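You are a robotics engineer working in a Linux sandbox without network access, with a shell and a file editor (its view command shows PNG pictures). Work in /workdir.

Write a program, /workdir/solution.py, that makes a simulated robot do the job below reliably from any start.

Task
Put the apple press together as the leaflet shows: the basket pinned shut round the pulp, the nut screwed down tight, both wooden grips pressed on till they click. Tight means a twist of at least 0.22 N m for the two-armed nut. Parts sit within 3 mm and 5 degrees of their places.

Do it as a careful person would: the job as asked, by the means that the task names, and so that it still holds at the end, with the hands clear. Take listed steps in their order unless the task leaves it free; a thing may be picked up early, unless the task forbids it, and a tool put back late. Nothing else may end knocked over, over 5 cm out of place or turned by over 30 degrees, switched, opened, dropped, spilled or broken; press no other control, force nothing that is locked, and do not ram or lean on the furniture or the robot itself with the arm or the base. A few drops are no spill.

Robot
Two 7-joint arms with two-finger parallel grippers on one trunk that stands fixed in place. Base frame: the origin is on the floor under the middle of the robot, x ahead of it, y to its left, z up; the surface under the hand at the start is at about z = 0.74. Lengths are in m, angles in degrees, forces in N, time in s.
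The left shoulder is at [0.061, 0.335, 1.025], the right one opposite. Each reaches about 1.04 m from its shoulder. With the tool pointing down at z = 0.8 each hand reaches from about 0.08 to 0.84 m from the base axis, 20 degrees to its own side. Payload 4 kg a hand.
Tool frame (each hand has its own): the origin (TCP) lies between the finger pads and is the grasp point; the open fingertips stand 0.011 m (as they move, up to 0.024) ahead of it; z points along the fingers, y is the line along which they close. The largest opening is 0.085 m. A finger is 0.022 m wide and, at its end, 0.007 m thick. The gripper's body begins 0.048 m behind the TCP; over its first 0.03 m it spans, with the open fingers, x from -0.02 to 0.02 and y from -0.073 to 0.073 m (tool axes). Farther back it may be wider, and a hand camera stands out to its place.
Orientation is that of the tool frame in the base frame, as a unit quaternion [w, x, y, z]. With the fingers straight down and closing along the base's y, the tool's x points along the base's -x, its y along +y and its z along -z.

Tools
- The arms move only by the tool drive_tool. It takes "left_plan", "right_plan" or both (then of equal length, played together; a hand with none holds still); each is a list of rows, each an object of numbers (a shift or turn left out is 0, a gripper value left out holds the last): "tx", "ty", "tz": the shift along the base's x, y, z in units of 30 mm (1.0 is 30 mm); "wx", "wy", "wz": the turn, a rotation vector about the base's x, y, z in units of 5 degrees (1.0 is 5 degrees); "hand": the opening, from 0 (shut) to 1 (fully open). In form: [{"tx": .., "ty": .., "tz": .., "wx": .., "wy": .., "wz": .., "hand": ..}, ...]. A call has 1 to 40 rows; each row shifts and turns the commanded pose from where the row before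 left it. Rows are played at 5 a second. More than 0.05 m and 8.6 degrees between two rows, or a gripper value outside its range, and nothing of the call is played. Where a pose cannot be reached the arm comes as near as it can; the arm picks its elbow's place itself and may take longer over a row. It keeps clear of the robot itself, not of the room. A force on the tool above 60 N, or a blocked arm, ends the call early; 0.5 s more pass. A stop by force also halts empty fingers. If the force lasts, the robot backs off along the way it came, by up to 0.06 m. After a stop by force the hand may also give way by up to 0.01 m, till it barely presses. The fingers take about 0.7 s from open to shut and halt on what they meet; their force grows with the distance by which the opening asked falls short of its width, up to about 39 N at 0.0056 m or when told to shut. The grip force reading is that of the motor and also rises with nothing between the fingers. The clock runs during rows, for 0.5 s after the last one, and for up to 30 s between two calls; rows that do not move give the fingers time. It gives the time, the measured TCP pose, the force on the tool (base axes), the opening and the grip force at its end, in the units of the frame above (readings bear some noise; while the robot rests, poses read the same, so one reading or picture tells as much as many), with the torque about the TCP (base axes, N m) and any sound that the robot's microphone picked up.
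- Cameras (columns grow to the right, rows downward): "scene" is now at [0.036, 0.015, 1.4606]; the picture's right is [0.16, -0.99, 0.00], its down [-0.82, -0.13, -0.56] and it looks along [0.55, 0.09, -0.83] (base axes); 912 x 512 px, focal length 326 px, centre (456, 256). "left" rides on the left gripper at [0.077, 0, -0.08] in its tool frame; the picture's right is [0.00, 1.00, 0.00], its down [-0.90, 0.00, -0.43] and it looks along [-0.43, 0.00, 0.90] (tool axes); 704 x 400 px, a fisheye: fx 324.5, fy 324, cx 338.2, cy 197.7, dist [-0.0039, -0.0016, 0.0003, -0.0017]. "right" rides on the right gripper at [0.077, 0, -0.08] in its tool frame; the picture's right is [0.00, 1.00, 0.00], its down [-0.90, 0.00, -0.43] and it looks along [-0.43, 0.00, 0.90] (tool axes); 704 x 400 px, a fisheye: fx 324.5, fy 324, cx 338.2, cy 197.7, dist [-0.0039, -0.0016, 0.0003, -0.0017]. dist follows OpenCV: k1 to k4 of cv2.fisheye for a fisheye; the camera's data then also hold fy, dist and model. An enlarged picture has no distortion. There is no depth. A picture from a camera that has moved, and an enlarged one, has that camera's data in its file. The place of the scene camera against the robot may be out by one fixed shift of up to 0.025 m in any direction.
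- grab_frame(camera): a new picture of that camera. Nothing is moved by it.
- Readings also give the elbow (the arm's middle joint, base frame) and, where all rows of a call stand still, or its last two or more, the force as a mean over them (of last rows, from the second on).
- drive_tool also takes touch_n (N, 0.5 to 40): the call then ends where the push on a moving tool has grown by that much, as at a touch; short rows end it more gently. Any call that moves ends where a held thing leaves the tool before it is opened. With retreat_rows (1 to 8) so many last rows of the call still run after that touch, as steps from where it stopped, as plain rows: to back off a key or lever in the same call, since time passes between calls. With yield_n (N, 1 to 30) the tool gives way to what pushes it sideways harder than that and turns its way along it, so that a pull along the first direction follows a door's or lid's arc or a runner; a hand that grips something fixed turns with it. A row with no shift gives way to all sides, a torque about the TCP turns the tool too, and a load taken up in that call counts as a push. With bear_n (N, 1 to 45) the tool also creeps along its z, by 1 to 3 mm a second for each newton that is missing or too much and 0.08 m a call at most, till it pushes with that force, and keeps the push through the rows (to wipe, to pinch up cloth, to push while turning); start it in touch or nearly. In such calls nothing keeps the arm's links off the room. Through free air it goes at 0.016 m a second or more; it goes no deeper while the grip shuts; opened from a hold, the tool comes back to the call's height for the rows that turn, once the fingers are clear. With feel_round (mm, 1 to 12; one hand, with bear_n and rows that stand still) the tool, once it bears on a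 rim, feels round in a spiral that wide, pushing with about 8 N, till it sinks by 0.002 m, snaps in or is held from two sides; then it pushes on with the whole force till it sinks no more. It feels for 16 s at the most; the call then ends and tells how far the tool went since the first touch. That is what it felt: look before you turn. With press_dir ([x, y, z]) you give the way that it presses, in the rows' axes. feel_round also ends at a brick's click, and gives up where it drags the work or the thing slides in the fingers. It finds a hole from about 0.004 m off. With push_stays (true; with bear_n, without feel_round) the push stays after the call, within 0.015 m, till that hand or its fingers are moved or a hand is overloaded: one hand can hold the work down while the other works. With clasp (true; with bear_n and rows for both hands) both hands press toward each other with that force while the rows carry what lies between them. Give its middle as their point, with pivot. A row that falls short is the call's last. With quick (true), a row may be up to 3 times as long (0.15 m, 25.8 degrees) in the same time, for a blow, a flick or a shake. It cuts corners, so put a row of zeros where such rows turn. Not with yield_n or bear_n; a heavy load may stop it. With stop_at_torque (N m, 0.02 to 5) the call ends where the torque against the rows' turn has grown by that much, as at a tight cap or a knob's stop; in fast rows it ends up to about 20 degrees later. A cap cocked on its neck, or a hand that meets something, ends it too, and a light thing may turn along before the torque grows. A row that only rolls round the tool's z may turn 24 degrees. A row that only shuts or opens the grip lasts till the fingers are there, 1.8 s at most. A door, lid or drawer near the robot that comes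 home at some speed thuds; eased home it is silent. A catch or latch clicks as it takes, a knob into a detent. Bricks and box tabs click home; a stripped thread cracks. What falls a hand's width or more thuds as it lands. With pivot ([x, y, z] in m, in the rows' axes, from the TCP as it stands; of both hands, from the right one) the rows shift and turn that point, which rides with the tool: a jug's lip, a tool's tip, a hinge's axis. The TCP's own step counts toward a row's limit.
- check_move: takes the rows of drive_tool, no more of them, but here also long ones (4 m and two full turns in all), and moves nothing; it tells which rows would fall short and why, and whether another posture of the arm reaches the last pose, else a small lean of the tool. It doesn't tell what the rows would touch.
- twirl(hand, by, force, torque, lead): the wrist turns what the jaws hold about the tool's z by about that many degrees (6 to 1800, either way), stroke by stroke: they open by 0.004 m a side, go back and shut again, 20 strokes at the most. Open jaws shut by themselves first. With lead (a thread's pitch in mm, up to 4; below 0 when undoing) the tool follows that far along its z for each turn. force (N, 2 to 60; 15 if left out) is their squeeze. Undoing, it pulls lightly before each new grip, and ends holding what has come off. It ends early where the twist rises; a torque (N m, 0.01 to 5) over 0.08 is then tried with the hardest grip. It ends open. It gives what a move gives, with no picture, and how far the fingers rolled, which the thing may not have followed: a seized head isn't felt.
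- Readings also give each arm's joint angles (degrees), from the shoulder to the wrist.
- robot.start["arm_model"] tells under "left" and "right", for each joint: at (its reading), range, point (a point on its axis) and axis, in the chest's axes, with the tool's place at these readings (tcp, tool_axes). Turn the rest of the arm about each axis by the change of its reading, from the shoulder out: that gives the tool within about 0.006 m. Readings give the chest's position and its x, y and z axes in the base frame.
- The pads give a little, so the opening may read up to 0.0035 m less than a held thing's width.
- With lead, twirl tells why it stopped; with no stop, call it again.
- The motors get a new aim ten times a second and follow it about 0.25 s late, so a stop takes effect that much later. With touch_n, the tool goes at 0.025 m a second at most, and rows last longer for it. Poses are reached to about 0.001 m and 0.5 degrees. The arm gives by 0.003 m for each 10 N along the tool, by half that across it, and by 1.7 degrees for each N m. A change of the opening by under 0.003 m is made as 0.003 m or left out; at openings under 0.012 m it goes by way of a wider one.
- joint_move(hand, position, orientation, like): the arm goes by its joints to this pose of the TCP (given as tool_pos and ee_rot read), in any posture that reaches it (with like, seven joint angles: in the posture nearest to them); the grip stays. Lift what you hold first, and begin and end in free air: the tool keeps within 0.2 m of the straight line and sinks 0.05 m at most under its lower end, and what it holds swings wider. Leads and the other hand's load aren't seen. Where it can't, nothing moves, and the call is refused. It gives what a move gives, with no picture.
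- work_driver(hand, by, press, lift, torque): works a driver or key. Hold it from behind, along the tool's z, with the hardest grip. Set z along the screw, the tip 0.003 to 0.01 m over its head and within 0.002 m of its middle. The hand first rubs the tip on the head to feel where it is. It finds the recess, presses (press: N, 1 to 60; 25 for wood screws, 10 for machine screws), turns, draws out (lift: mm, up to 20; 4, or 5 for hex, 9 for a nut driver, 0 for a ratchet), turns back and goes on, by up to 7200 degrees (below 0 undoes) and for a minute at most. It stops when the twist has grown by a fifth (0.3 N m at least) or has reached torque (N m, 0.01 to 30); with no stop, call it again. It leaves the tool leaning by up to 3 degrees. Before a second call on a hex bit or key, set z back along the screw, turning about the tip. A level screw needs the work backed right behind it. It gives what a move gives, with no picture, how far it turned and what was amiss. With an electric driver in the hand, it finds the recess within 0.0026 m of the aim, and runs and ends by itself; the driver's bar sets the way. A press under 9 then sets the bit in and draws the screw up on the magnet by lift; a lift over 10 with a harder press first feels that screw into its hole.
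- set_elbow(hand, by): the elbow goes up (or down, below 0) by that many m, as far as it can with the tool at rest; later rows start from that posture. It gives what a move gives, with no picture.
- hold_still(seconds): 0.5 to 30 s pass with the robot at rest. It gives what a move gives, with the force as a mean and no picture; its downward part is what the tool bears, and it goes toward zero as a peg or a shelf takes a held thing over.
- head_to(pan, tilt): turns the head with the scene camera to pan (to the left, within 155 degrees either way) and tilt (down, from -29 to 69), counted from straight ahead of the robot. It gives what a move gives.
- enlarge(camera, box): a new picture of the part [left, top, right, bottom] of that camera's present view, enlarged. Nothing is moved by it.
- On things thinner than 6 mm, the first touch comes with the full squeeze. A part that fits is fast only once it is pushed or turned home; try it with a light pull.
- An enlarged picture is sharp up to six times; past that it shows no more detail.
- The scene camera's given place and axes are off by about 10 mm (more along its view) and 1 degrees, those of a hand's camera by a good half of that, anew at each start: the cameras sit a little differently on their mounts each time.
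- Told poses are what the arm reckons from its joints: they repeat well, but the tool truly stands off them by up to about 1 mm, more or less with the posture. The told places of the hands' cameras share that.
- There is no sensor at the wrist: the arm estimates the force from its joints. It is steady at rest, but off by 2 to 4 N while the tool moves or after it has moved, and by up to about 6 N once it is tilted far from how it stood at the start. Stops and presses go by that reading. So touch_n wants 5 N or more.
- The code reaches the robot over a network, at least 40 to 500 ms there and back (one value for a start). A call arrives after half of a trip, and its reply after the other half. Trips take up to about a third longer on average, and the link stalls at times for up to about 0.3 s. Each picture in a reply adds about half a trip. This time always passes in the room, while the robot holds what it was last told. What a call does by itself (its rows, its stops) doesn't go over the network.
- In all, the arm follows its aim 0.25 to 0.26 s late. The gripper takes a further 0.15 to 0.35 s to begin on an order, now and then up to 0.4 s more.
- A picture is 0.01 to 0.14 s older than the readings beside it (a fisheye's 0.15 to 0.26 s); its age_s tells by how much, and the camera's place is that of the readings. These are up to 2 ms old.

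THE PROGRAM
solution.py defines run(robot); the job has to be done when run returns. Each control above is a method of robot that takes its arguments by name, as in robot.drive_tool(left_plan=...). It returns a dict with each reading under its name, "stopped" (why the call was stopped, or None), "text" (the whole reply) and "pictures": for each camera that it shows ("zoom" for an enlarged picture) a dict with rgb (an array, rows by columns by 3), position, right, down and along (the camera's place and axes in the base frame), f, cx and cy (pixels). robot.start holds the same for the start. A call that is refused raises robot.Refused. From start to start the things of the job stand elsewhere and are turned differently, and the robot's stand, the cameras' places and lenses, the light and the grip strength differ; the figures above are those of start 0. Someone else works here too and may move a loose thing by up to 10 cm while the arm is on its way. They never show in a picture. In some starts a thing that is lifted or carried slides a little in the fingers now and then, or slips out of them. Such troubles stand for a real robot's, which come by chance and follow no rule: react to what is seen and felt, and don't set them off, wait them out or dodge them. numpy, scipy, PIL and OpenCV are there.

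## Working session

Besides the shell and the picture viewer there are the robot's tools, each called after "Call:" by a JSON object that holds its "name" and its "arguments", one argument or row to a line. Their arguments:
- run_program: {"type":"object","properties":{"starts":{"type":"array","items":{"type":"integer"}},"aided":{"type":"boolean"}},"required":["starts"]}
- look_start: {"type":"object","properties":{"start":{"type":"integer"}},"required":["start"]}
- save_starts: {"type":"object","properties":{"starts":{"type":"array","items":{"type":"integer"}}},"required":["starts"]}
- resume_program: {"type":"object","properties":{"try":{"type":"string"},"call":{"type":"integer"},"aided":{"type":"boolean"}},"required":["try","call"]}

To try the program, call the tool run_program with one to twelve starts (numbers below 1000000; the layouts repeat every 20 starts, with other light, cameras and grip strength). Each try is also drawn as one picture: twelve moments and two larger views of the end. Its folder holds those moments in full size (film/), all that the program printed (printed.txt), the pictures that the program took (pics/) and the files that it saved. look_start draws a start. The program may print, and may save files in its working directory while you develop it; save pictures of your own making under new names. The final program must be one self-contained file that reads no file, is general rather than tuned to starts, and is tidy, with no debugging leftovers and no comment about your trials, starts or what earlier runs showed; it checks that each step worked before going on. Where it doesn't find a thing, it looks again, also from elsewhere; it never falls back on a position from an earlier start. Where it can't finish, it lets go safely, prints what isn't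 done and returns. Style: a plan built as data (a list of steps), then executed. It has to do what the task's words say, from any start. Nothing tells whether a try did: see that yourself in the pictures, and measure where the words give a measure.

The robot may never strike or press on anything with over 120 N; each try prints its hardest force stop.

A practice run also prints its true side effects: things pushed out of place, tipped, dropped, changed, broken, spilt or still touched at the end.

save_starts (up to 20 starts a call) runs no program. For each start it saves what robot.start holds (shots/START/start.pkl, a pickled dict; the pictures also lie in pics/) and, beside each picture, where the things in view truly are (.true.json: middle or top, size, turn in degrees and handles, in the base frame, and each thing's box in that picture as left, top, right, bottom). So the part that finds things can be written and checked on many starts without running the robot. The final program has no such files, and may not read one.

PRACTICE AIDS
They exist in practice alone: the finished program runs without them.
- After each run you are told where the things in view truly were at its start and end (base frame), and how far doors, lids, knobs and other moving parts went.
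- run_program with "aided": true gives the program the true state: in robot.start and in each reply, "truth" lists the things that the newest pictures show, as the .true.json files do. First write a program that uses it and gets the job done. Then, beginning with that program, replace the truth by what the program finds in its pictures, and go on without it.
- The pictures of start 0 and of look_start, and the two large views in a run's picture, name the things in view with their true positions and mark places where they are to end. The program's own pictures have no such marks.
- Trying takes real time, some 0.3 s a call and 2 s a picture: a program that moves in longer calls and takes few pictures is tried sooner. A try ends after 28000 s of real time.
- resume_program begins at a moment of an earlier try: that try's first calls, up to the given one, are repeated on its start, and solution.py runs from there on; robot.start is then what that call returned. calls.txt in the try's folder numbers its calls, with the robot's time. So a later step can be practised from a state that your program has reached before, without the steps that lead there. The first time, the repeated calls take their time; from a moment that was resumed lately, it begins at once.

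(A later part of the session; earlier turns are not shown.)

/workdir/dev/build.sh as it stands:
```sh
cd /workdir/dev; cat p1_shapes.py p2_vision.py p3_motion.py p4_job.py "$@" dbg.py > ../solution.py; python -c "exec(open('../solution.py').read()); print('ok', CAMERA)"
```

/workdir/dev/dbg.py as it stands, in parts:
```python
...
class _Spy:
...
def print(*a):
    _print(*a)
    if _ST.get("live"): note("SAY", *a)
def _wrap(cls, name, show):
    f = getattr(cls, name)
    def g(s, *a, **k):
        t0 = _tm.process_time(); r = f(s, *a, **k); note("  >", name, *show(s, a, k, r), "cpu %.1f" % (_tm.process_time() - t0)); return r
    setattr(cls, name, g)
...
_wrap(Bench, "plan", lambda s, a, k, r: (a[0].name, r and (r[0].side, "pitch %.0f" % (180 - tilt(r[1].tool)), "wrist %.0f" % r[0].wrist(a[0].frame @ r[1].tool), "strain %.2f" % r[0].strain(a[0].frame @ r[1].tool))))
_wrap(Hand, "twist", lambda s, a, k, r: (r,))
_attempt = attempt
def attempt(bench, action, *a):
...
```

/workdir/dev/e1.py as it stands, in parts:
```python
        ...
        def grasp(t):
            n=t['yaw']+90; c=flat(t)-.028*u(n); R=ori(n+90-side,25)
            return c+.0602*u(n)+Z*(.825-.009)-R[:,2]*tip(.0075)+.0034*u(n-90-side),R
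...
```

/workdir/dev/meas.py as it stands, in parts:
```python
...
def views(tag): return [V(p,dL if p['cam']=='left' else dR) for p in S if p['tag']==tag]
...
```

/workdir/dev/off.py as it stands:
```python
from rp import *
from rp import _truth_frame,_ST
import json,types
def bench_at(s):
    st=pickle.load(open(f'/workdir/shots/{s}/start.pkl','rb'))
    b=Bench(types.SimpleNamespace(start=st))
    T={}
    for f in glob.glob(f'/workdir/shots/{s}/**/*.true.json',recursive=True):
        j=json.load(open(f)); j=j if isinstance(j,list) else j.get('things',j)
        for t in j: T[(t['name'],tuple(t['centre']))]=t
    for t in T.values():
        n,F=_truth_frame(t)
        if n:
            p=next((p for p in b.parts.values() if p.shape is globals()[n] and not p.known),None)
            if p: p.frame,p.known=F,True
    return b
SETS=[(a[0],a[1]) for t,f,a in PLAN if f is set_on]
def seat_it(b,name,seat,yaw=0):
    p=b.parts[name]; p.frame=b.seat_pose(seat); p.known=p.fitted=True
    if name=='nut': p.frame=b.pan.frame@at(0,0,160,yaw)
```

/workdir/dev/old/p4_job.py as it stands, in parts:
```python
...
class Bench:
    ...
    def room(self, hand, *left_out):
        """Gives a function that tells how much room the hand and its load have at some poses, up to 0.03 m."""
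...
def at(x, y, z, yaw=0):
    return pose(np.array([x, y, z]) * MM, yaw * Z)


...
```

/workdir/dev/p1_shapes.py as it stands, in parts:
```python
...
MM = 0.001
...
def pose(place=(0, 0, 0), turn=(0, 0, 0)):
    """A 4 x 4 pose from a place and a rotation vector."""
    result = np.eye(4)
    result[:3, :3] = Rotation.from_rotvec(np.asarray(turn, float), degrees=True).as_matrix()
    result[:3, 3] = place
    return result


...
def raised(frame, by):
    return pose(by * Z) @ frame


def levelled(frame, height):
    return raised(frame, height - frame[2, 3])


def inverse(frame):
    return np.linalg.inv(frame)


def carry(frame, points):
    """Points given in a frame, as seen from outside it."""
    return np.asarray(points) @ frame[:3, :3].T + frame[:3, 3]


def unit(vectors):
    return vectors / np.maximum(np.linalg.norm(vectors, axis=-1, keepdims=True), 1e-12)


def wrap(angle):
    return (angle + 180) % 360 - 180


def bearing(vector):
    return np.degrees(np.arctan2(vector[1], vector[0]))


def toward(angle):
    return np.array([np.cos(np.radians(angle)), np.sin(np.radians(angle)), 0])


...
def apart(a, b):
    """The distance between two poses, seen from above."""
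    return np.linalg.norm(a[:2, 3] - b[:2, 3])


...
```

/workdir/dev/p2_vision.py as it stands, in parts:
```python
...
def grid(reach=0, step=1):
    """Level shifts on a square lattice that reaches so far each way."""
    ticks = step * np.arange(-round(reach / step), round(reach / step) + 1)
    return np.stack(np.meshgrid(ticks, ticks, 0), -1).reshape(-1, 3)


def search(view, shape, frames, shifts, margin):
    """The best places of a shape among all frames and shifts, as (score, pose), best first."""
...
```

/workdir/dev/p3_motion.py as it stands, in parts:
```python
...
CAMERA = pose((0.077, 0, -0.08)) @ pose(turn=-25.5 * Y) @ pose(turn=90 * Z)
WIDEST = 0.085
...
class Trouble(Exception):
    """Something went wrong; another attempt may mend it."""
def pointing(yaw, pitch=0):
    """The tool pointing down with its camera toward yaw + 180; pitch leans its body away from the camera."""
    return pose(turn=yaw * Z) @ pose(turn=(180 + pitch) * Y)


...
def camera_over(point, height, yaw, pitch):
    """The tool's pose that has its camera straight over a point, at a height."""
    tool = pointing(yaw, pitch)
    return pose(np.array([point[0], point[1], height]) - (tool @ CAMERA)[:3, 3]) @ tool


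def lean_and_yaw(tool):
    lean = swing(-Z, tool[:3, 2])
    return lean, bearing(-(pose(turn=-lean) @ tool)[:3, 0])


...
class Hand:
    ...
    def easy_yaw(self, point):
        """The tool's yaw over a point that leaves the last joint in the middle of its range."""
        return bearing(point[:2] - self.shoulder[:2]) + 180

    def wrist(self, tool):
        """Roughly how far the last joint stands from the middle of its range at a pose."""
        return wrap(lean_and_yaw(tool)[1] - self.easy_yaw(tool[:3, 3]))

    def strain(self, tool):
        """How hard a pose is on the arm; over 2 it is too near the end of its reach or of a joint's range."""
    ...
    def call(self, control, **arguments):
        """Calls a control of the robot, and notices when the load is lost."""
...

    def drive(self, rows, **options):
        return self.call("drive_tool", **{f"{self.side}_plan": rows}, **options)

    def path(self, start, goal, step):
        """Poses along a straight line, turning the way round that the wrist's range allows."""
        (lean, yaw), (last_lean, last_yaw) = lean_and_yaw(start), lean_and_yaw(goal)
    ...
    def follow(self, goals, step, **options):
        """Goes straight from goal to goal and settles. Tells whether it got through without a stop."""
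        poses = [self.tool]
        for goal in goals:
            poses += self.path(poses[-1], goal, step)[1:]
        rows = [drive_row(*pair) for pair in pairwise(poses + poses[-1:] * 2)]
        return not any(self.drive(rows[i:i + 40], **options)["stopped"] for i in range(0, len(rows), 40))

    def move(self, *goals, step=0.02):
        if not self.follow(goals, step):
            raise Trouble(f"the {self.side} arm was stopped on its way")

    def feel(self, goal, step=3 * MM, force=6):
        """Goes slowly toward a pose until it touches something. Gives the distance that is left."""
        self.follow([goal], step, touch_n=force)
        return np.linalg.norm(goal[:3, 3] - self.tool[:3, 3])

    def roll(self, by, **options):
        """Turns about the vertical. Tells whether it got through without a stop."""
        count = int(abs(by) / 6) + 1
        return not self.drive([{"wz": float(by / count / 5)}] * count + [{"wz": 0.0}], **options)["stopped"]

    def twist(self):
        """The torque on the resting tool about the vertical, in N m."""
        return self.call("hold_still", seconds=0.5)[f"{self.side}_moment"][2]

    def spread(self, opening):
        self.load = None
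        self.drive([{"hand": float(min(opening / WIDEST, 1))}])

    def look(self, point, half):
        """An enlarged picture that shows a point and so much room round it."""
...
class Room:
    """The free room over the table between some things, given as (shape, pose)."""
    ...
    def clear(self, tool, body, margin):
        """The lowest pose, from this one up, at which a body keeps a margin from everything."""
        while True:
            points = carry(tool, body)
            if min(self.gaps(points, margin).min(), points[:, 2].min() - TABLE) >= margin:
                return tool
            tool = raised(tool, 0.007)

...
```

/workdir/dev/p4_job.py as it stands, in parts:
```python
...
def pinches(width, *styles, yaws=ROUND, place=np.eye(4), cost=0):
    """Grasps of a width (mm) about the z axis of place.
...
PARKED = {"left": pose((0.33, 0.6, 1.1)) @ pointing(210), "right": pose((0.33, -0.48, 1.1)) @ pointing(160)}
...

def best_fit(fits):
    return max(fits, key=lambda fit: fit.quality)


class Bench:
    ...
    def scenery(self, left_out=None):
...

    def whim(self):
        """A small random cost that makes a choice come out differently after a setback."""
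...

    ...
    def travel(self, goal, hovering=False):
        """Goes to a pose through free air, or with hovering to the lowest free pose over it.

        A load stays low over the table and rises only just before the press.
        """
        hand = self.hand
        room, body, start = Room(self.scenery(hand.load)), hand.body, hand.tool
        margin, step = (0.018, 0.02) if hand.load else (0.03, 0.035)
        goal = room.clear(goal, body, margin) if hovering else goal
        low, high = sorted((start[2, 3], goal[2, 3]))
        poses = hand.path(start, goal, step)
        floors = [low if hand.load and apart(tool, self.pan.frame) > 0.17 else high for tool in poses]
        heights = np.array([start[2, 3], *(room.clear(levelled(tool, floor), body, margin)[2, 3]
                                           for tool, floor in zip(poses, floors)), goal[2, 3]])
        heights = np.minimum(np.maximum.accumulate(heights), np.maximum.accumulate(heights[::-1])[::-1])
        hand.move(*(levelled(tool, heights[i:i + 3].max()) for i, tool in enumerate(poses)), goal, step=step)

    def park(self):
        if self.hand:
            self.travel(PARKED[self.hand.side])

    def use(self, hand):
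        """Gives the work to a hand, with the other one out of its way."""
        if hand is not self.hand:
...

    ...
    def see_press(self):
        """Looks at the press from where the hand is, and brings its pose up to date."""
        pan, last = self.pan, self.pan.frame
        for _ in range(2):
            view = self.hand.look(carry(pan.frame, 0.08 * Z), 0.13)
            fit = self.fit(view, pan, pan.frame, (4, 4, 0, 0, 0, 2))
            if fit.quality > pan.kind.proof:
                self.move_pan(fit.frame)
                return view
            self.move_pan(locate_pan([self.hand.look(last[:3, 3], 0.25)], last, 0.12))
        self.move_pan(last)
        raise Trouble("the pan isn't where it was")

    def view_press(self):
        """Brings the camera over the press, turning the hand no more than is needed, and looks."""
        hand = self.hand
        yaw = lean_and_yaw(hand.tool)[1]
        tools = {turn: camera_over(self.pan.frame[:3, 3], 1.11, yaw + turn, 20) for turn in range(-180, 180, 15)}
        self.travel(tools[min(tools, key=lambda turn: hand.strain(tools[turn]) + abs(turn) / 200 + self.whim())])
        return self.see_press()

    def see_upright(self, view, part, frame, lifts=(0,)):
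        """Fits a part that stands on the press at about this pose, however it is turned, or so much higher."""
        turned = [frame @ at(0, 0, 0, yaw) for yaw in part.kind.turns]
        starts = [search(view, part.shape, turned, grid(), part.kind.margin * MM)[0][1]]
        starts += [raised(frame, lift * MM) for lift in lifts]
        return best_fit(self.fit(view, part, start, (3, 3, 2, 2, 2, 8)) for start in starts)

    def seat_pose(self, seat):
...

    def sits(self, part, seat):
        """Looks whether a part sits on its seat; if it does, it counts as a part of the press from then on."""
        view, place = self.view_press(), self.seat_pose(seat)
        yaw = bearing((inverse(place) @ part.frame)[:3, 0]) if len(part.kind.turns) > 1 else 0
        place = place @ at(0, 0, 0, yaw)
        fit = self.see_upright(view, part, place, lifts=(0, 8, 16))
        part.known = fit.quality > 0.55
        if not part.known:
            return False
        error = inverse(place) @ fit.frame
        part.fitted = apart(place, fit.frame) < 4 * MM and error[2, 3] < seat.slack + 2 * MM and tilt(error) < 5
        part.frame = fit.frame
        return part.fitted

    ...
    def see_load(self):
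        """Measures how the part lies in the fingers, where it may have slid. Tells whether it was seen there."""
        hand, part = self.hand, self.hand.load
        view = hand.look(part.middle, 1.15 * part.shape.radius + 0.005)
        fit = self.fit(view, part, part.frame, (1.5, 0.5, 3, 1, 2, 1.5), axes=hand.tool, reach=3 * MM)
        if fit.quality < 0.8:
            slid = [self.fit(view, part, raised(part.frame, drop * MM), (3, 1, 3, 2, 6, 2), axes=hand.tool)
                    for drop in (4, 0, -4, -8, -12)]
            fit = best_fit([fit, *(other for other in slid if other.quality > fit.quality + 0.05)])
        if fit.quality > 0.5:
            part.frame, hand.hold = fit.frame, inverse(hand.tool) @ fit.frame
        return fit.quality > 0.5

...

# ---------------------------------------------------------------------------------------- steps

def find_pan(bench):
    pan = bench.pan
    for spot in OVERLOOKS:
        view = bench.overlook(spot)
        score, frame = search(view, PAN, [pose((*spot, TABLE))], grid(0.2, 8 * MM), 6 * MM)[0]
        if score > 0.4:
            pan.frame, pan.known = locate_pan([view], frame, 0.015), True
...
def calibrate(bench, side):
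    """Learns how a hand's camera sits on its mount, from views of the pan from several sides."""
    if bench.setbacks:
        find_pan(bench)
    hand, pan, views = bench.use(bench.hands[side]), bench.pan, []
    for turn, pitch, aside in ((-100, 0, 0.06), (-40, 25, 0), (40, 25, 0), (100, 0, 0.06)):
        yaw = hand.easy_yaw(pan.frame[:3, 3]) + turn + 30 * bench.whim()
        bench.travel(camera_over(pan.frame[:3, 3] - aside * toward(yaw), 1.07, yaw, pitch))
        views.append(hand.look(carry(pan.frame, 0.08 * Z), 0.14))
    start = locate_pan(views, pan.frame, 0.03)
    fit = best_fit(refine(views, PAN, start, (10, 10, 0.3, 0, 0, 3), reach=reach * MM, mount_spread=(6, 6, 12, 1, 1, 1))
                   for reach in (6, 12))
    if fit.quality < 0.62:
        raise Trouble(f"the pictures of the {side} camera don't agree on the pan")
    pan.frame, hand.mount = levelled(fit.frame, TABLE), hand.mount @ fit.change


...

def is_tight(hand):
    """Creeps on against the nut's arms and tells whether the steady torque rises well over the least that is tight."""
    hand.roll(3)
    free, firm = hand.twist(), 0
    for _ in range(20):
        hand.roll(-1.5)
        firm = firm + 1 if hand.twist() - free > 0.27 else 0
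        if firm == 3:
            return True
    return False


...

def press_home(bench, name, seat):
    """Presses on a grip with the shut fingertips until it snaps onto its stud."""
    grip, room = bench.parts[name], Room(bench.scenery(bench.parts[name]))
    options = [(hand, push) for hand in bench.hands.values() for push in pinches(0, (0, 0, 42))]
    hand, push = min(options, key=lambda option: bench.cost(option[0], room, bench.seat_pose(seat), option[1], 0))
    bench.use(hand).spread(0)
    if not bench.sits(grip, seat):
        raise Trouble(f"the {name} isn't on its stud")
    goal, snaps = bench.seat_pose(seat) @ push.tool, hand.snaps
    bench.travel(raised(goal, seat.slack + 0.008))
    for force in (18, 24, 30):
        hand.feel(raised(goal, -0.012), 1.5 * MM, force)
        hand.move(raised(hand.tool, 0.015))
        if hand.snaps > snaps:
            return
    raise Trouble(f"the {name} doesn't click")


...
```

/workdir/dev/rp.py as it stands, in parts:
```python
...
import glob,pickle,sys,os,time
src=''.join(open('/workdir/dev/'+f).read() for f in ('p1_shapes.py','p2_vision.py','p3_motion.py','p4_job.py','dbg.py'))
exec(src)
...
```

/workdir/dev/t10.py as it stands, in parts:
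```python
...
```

```bash
cd /workdir/dev; cp p3_motion.py old/p3_v2.py; cp p4_job.py old/p4_v2.py; python - <<'E'
import re
def sub(f,a,b):
    s=open(f).read(); assert s.count(a)==1,(f,a,s.count(a)); open(f,'w').write(s.replace(a,b))
f='p3_motion.py'
sub(f,'''    def drive(self, rows, **options):
        return self.call("drive_tool", **{f"{self.side}_plan": rows}, **options)
''','''    def drive(self, rows, **options):
        """Plays some rows. Tells whether they all ran, with no stop and none out of reach."""
        reply = self.call("drive_tool", **{f"{self.side}_plan": rows}, **options)
        return not reply["stopped"] and "out of reach" not in reply["text"]
''')
sub(f,'''        return not any(self.drive(rows[i:i + 40], **options)["stopped"] for i in range(0, len(rows), 40))
''','''        return all(self.drive(rows[i:i + 40], **options) for i in range(0, len(rows), 40))
''')
sub(f,'''    def roll(self, by, **options):
        """Turns about the vertical. Tells whether it got through without a stop."""
        count = int(abs(by) / 6) + 1
        return not self.drive([{"wz": float(by / count / 5)}] * count + [{"wz": 0.0}], **options)["stopped"]

    def twist(self):
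        """The torque on the resting tool about the vertical, in N m."""
        return self.call("hold_still", seconds=0.5)[f"{self.side}_moment"][2]
''','''    def jump(self, goal):
        """Goes to a pose by the joints, on a way that isn't known beforehand."""
        x, y, z, w = map(float, Rotation.from_matrix(goal[:3, :3]).as_quat())
        self.call("joint_move", hand=self.side, position=goal[:3, 3].tolist(), orientation=[w, x, y, z])

    def roll(self, by, step=6, **options):
        """Turns about the vertical. Tells whether it got through without a stop."""
        count = int(abs(by) / step) + 1
        return self.drive([{"wz": float(by / count / 5)}] * count + [{"wz": 0.0}], **options)
''')
sub(f,'''def lean_and_yaw(tool):''','''def camera_on(point, distance, tool):
    """A tool's pose, shifted so that its camera has a point at a distance, clear of the fingers."""
    return pose(point - carry(tool @ CAMERA, distance * unit(Z - 0.14 * Y))) @ tool


def lean_and_yaw(tool):''')
f='p4_job.py'
sub(f,'''        room, body, start = Room(self.scenery(hand.load)), hand.body, hand.tool
        margin, step = (0.018, 0.02) if hand.load else (0.03, 0.035)
        goal = room.clear(goal, body, margin) if hovering else goal
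        low, high = sorted((start[2, 3], goal[2, 3]))
        poses = hand.path(start, goal, step)
        floors = [low if hand.load and apart(tool, self.pan.frame) > 0.17 else high for tool in poses]
        heights = np.array([start[2, 3], *(room.clear(levelled(tool, floor), body, margin)[2, 3]
                                           for tool, floor in zip(poses, floors)), goal[2, 3]])
''','''        room, body, start = Room(self.scenery(hand.load)), hand.body, hand.tool
        margin, step = (0.018, 0.02) if hand.load else (0.03, 0.035)
        goal = room.clear(goal, body, margin) if hovering else goal
        low, high = sorted((start[2, 3], goal[2, 3]))

        def free_height(tool):
            if hand.load:
                tool = levelled(tool, high if apart(tool, self.pan.frame) < 0.17 else low)
            else:
                tool = levelled(tool, max(tool[2, 3], min(high, 0.9)))
            roomy = room.clear(tool, body, margin)
            return (roomy if hand.strain(roomy) < 4 else room.clear(tool, body, 0.01))[2, 3]

        poses = hand.path(start, goal, step)
        heights = np.array([start[2, 3], *map(free_height, poses), goal[2, 3]])
''')
sub(f,'''        if self.hand:
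            self.travel(PARKED[self.hand.side])
''','''        """Takes the hand out of the way; by its joints if it is stuck high over the table."""
        if hand := self.hand:
            try:
                self.travel(PARKED[hand.side])
            except Trouble:
                if hand.tool[2, 3] < 1.03:
                    raise
                hand.jump(PARKED[hand.side])
''')
sub(f,'''        """Looks at the press from where the hand is, and brings its pose up to date."""
        pan, last = self.pan, self.pan.frame
        for _ in range(2):
            view = self.hand.look(carry(pan.frame, 0.08 * Z), 0.13)
            fit = self.fit(view, pan, pan.frame, (4, 4, 0, 0, 0, 2))
''','''        """Looks at the press from where the hand is, and brings its pose up to date.

        Once the nut is on, the pan's turn no longer matters and is left as it is: the nut's own is measured.
        """
        pan, last = self.pan, self.pan.frame
        for _ in range(2):
            view = self.hand.look(carry(pan.frame, 0.08 * Z), 0.13)
            fit = self.fit(view, pan, pan.frame, (4, 4, 0, 0, 0, 0 if self.parts["nut"].fitted else 2))
''')
sub(f,'''        """Brings the camera over the press, turning the hand no more than is needed, and looks."""
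''','''        """Brings the camera over the press, turning the hand no more than is needed, and looks through open fingers."""
''')
sub(f,'''+ abs(turn) / 200 + self.whim())])
        return self.see_press()
''','''+ abs(turn) / 200 + self.whim())])
        hand.spread(WIDEST)
        return self.see_press()
''')
sub(f,'''    def see_upright(self, view, part, frame, lifts=(0,)):
        """Fits a part that stands on the press at about this pose, however it is turned, or so much higher."""
        turned = [frame @ at(0, 0, 0, yaw) for yaw in part.kind.turns]
        starts = [search(view, part.shape, turned, grid(), part.kind.margin * MM)[0][1]]
        starts += [raised(frame, lift * MM) for lift in lifts]
        return best_fit(self.fit(view, part, start, (3, 3, 2, 2, 2, 8)) for start in starts)
''','''    def see_upright(self, view, part, frame):
        """Fits a part that stands on the press at about this pose, however it is turned."""
        turned = [frame @ at(0, 0, 0, yaw) for yaw in part.kind.turns]
        likeliest = search(view, part.shape, turned, grid(), part.kind.margin * MM)[0][1]
        return best_fit(self.fit(view, part, start, (3, 3, 2, 2, 2, 8)) for start in (frame, likeliest))
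''')
sub(f,'''        fit = self.see_upright(view, part, place, lifts=(0, 8, 16))
''','''        fit = best_fit((self.see_upright(view, part, raised(place, lift * MM)) for lift in (0, 8, 16)), lead=0.06)
''')
sub(f,'''def best_fit(fits):
    return max(fits, key=lambda fit: fit.quality)
''','''def best_fit(fits, lead=0):
    """The fit of the highest quality; the first one has so much of a lead."""
    first, *others = fits
    return max([first, *others], key=lambda fit: fit.quality + lead * (fit is first))
''')
sub(f,'''            fit = best_fit([fit, *(other for other in slid if other.quality > fit.quality + 0.05)])
''','''            fit = best_fit([fit, *slid], lead=0.05)
''')
sub(f,'''    for turn, pitch, aside in ((-100, 0, 0.06), (-40, 25, 0), (40, 25, 0), (100, 0, 0.06)):
        yaw = hand.easy_yaw(pan.frame[:3, 3]) + turn + 30 * bench.whim()
        bench.travel(camera_over(pan.frame[:3, 3] - aside * toward(yaw), 1.07, yaw, pitch))
        views.append(hand.look(carry(pan.frame, 0.08 * Z), 0.14))
''','''    middle = carry(pan.frame, 0.08 * Z)
    yaw = hand.easy_yaw(middle)
    for turn in (-100, -40, 40, 100):
        tool = pose(turn=15 * toward(yaw + 90)) @ pointing(yaw + turn + 30 * bench.whim())
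        bench.travel(camera_on(middle, 0.27, tool), hovering=True)
        views.append(hand.look(middle, 0.14))
''')
sub(f,'for reach in (6, 12))','for reach in (12, 20, 28))')
s=open(f).read()
a=s.index('def is_tight'); b=s.index('def press_home')
s=s[:a]+'''def stir(hand, nut, by, step):
    """Sets the open fingers on both sides of the nut's hub and pushes its arms round by up to so much.

    Tells whether the torque rose to well over the least that is tight.
    """
    start = max((nut.frame @ grasp.tool for grasp in STIRS), key=lambda tool: wrap(hand.wrist(tool) + 50))
    hand.spread(STIRS[0].width)
    hand.move(levelled(start, hand.tool[2, 3]), raised(start, 0.02))
    if hand.feel(start, 4 * MM) > 3 * MM:
        hand.move(raised(start, 0.04))
        raise Trouble("the fingers don't get in beside the nut's arms")
    stopped = not hand.roll(-np.clip(hand.wrist(start) + 110, PLAY + 30, PLAY + by), step, stop_at_torque=FIRM)
    turned = wrap(lean_and_yaw(start)[1] - lean_and_yaw(hand.tool)[1] - 120) + 120 - PLAY
    nut.frame = nut.frame @ at(0, 0, -turned / 180, -max(turned, 0))
    hand.roll(8)
    hand.move(raised(hand.tool, 0.03))
    return stopped and turned > -6


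def screw_down(bench, height):
    """Turns the nut down half a turn at a stroke, until a stroke meets a firm torque and a slow one does so again."""
    nut, pan = bench.parts["nut"], bench.pan
    hand = bench.use(min(bench.hands.values(), key=lambda hand: min(hand.strain(nut.frame @ g.tool) for g in STIRS)))
    view, firm = bench.view_press(), 0
    for _ in range(36):
        fit = bench.see_upright(view, nut, nut.frame)
        if fit.quality < 0.5:
            raise Trouble("the nut can't be made out")
        place = inverse(pan.frame) @ fit.frame
        over = max(place[2, 3] / MM - height, 0)
        tight = firm >= 2 and over < 3
        nut.frame = pan.frame @ at(0, 0, height + over * (not tight), bearing(place[:3, 0]))
        if tight:
            return
        if firm > 2:
            raise Trouble("the nut jams before it is down")
        firm = (firm + 1) * (stir(hand, nut, 30, 3) if firm else stir(hand, nut, 180, 6))
        view = bench.view_press() if firm >= 2 else bench.see_press()
    raise Trouble("the nut doesn't get tight")


'''+s[b:]
open(f,'w').write(s)
sub(f,'''    bench.use(hand).spread(0)
    if not bench.sits(grip, seat):
        raise Trouble(f"the {name} isn't on its stud")
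    goal, snaps = bench.seat_pose(seat) @ push.tool, hand.snaps
''','''    bench.use(hand).spread(0)
    goal, snaps = bench.seat_pose(seat) @ push.tool, hand.snaps
''')
sub(f,'''# ---------------------------------------------------------------------------------------- steps

''','''# ---------------------------------------------------------------------------------------- steps

STIRS = pinches(42, (0, 0, 5), yaws=(0, 180))
PLAY = 48  # how far the fingers turn from there before they meet the nut's arms
FIRM = 0.33  # N m; the nut is tight at 0.22, and the torque reading may be off by the rest


''')
sub('dbg.py','''_wrap(Hand, "twist", lambda s, a, k, r: (r,))
''','')
E
cat > t15.py <<'E'
from off import *
for s in range(20):
    b=bench_at(s); out=[]
    for side in ('right','left'):
        h=b.hands[side]; middle=carry(b.pan.frame,.08*Z); yaw=h.easy_yaw(middle); room=Room(b.scenery())
        for turn in (-100,-40,40,100):
            tool=pose(turn=15*toward(yaw+90))@pointing(yaw+turn); T=camera_on(middle,.27,tool); C=room.clear(T,h.body,.03)
            out.append('%.1f/%.0f+%.0f'%(h.strain(C),T[2,3]*1000,(C-T)[2,3]*1000))
    print(s,b.pan.frame[:2,3],*out)
print(T[:3,2],toward(yaw+180))
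E
python t15.py
```

```text
0 [0.53 0.11] 0.2/991+0 0.0/992+0 0.0/992+0 0.2/991+0 0.2/991+0 0.0/992+0 0.0/992+0 0.2/991+0
1 [0.45 0.09] 0.2/991+0 0.0/992+0 0.0/992+0 0.2/991+0 0.2/991+0 0.0/992+0 0.0/992+0 0.2/991+0
2 [0.43 0.1 ] 0.2/991+0 0.0/992+0 0.0/992+0 0.2/991+0 0.2/991+0 0.0/992+0 0.0/992+0 0.2/991+0
3 [0.55 0.1 ] 0.2/991+0 0.0/992+0 0.0/992+0 0.2/991+0 0.2/991+0 0.0/992+0 0.0/992+0 0.2/991+0
4 [0.53 0.09] 0.2/991+0 0.0/992+0 0.0/992+0 0.2/991+0 0.2/991+0 0.0/992+0 0.0/992+0 0.2/991+0
5 [0.52 0.09] 0.2/991+0 0.0/992+0 0.0/992+0 0.2/991+0 0.2/991+0 0.0/992+0 0.0/992+0 0.2/991+0
6 [0.46 0.06] 0.2/991+0 0.0/992+0 0.0/992+0 0.2/991+0 0.2/991+0 0.0/992+0 0.0/992+0 0.2/991+0
7 [0.52 0.1 ] 0.2/991+0 0.0/992+0 0.0/992+0 0.2/991+0 0.2/991+0 0.0/992+0 0.0/992+0 0.2/991+0
8 [0.48 0.12] 0.2/991+0 0.0/992+0 0.0/992+0 0.2/991+0 0.2/991+0 0.0/992+0 0.0/992+0 0.2/991+0
9 [0.49 0.09] 0.2/991+0 0.0/992+0 0.0/992+0 0.2/991+0 0.2/991+0 0.0/992+0 0.0/992+0 0.2/991+0
10 [0.43 0.09] 0.2/991+0 0.0/992+0 0.0/992+0 0.2/991+0 0.2/991+0 0.0/992+0 0.0/992+0 0.2/991+0
11 [0.45 0.12] 0.2/991+0 0.0/992+0 0.0/992+0 0.2/991+0 0.2/991+0 0.0/992+0 0.0/992+0 0.2/991+0
12 [0.46 0.1 ] 0.2/991+0 0.0/992+0 0.0/992+0 0.2/991+0 0.2/991+0 0.0/992+0 0.0/992+0 0.2/991+0
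13 [0.54 0.09] 0.2/991+0 0.0/992+0 0.0/992+0 0.2/991+0 0.2/991+0 0.0/992+0 0.0/992+0 0.2/991+0
14 [0.5  0.07] 0.2/991+0 0.0/992+0 0.0/992+0 0.2/991+0 0.2/991+0 0.0/992+0 0.0/992+0 0.2/991+0
15 [0.49 0.09] 0.2/991+0 0.0/992+0 0.0/992+0 0.2/991+0 0.2/991+0 0.0/992+0 0.0/992+0 0.2/991+0
16 [0.52 0.12] 0.2/991+0 0.0/992+0 0.0/992+0 0.2/991+0 0.2/991+0 0.0/992+0 0.0/992+0 0.2/991+0
17 [0.51 0.12] 0.2/991+0 0.0/992+0 0.0/992+0 0.2/991+0 0.2/991+0 0.0/992+0 0.0/992+0 0.2/991+0
18 [0.5  0.11] 0.2/991+0 0.0/992+0 0.0/992+0 0.2/991+0 0.2/991+0 0.0/992+0 0.0/992+0 0.2/991+0
19 [0.49 0.09] 0.2/991+0 0.0/992+0 0.0/992+0 0.2/991+0 0.2/991+0 0.0/992+0 0.0/992+0 0.2/991+0
[ 0.22 -0.13 -0.97] [ 0.86 -0.5   0.  ]
```

```bash
cd /workdir/dev; sh build.sh; python -c "import ast;ast.parse(open('../solution.py').read())"; python t10.py 2>&1 | tail -5
```

```text
ok [[ 0.   -0.9  -0.43  0.08]
 [ 1.    0.    0.    0.  ]
 [ 0.   -0.43  0.9  -0.08]
 [ 0.    0.    0.    1.  ]]
15 l25 0.1/0.4 | r25 0.4/0.4 | l0 0.0/0.2 | l0 0.0/0.1 | r25 0.0/0.1 | r0 0.0/0.1 | r0 0.0/0.1 | r0 0.1/0.1 | r0 0.0/0.2 | r25 0.1/0.0 | r0 0.0/0.1
16 l25 0.2/0.4 | r25 0.4/0.3 | l0 0.0/0.2 | l0 0.0/0.2 | r25 0.0/0.1 | l0 0.2/0.0 | r0 0.0/0.5 | r0 0.1/0.7 | l0 0.2/0.0 | r25 0.0/0.0 | r0 0.0/0.2
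17 l25 0.1/0.4 | l25 0.2/0.4 | l0 0.0/0.2 | l0 0.0/0.2 | r25 0.0/0.1 | l0 0.3/0.0 | r0 0.0/0.5 | r0 0.6/0.6 | l0 0.2/0.0 | r25 0.1/0.0 | r0 0.0/0.2
18 l25 0.2/0.3 | l25 0.2/0.4 | l0 0.1/0.2 | l0 0.0/0.1 | r25 0.0/0.1 | r0 0.0/0.2 | r0 0.0/0.2 | r0 0.0/0.3 | r0 0.2/0.4 | r25 0.0/0.0 | r25 0.1/0.0
19 l25 0.2/0.3 | l25 0.3/0.4 | l0 0.0/0.2 | l0 0.0/0.1 | r25 0.0/0.1 | r0 0.0/0.1 | r0 0.0/0.1 | r0 0.1/0.1 | r0 0.2/0.1 | r0 0.0/0.1 | r25 0.1/0.0
```

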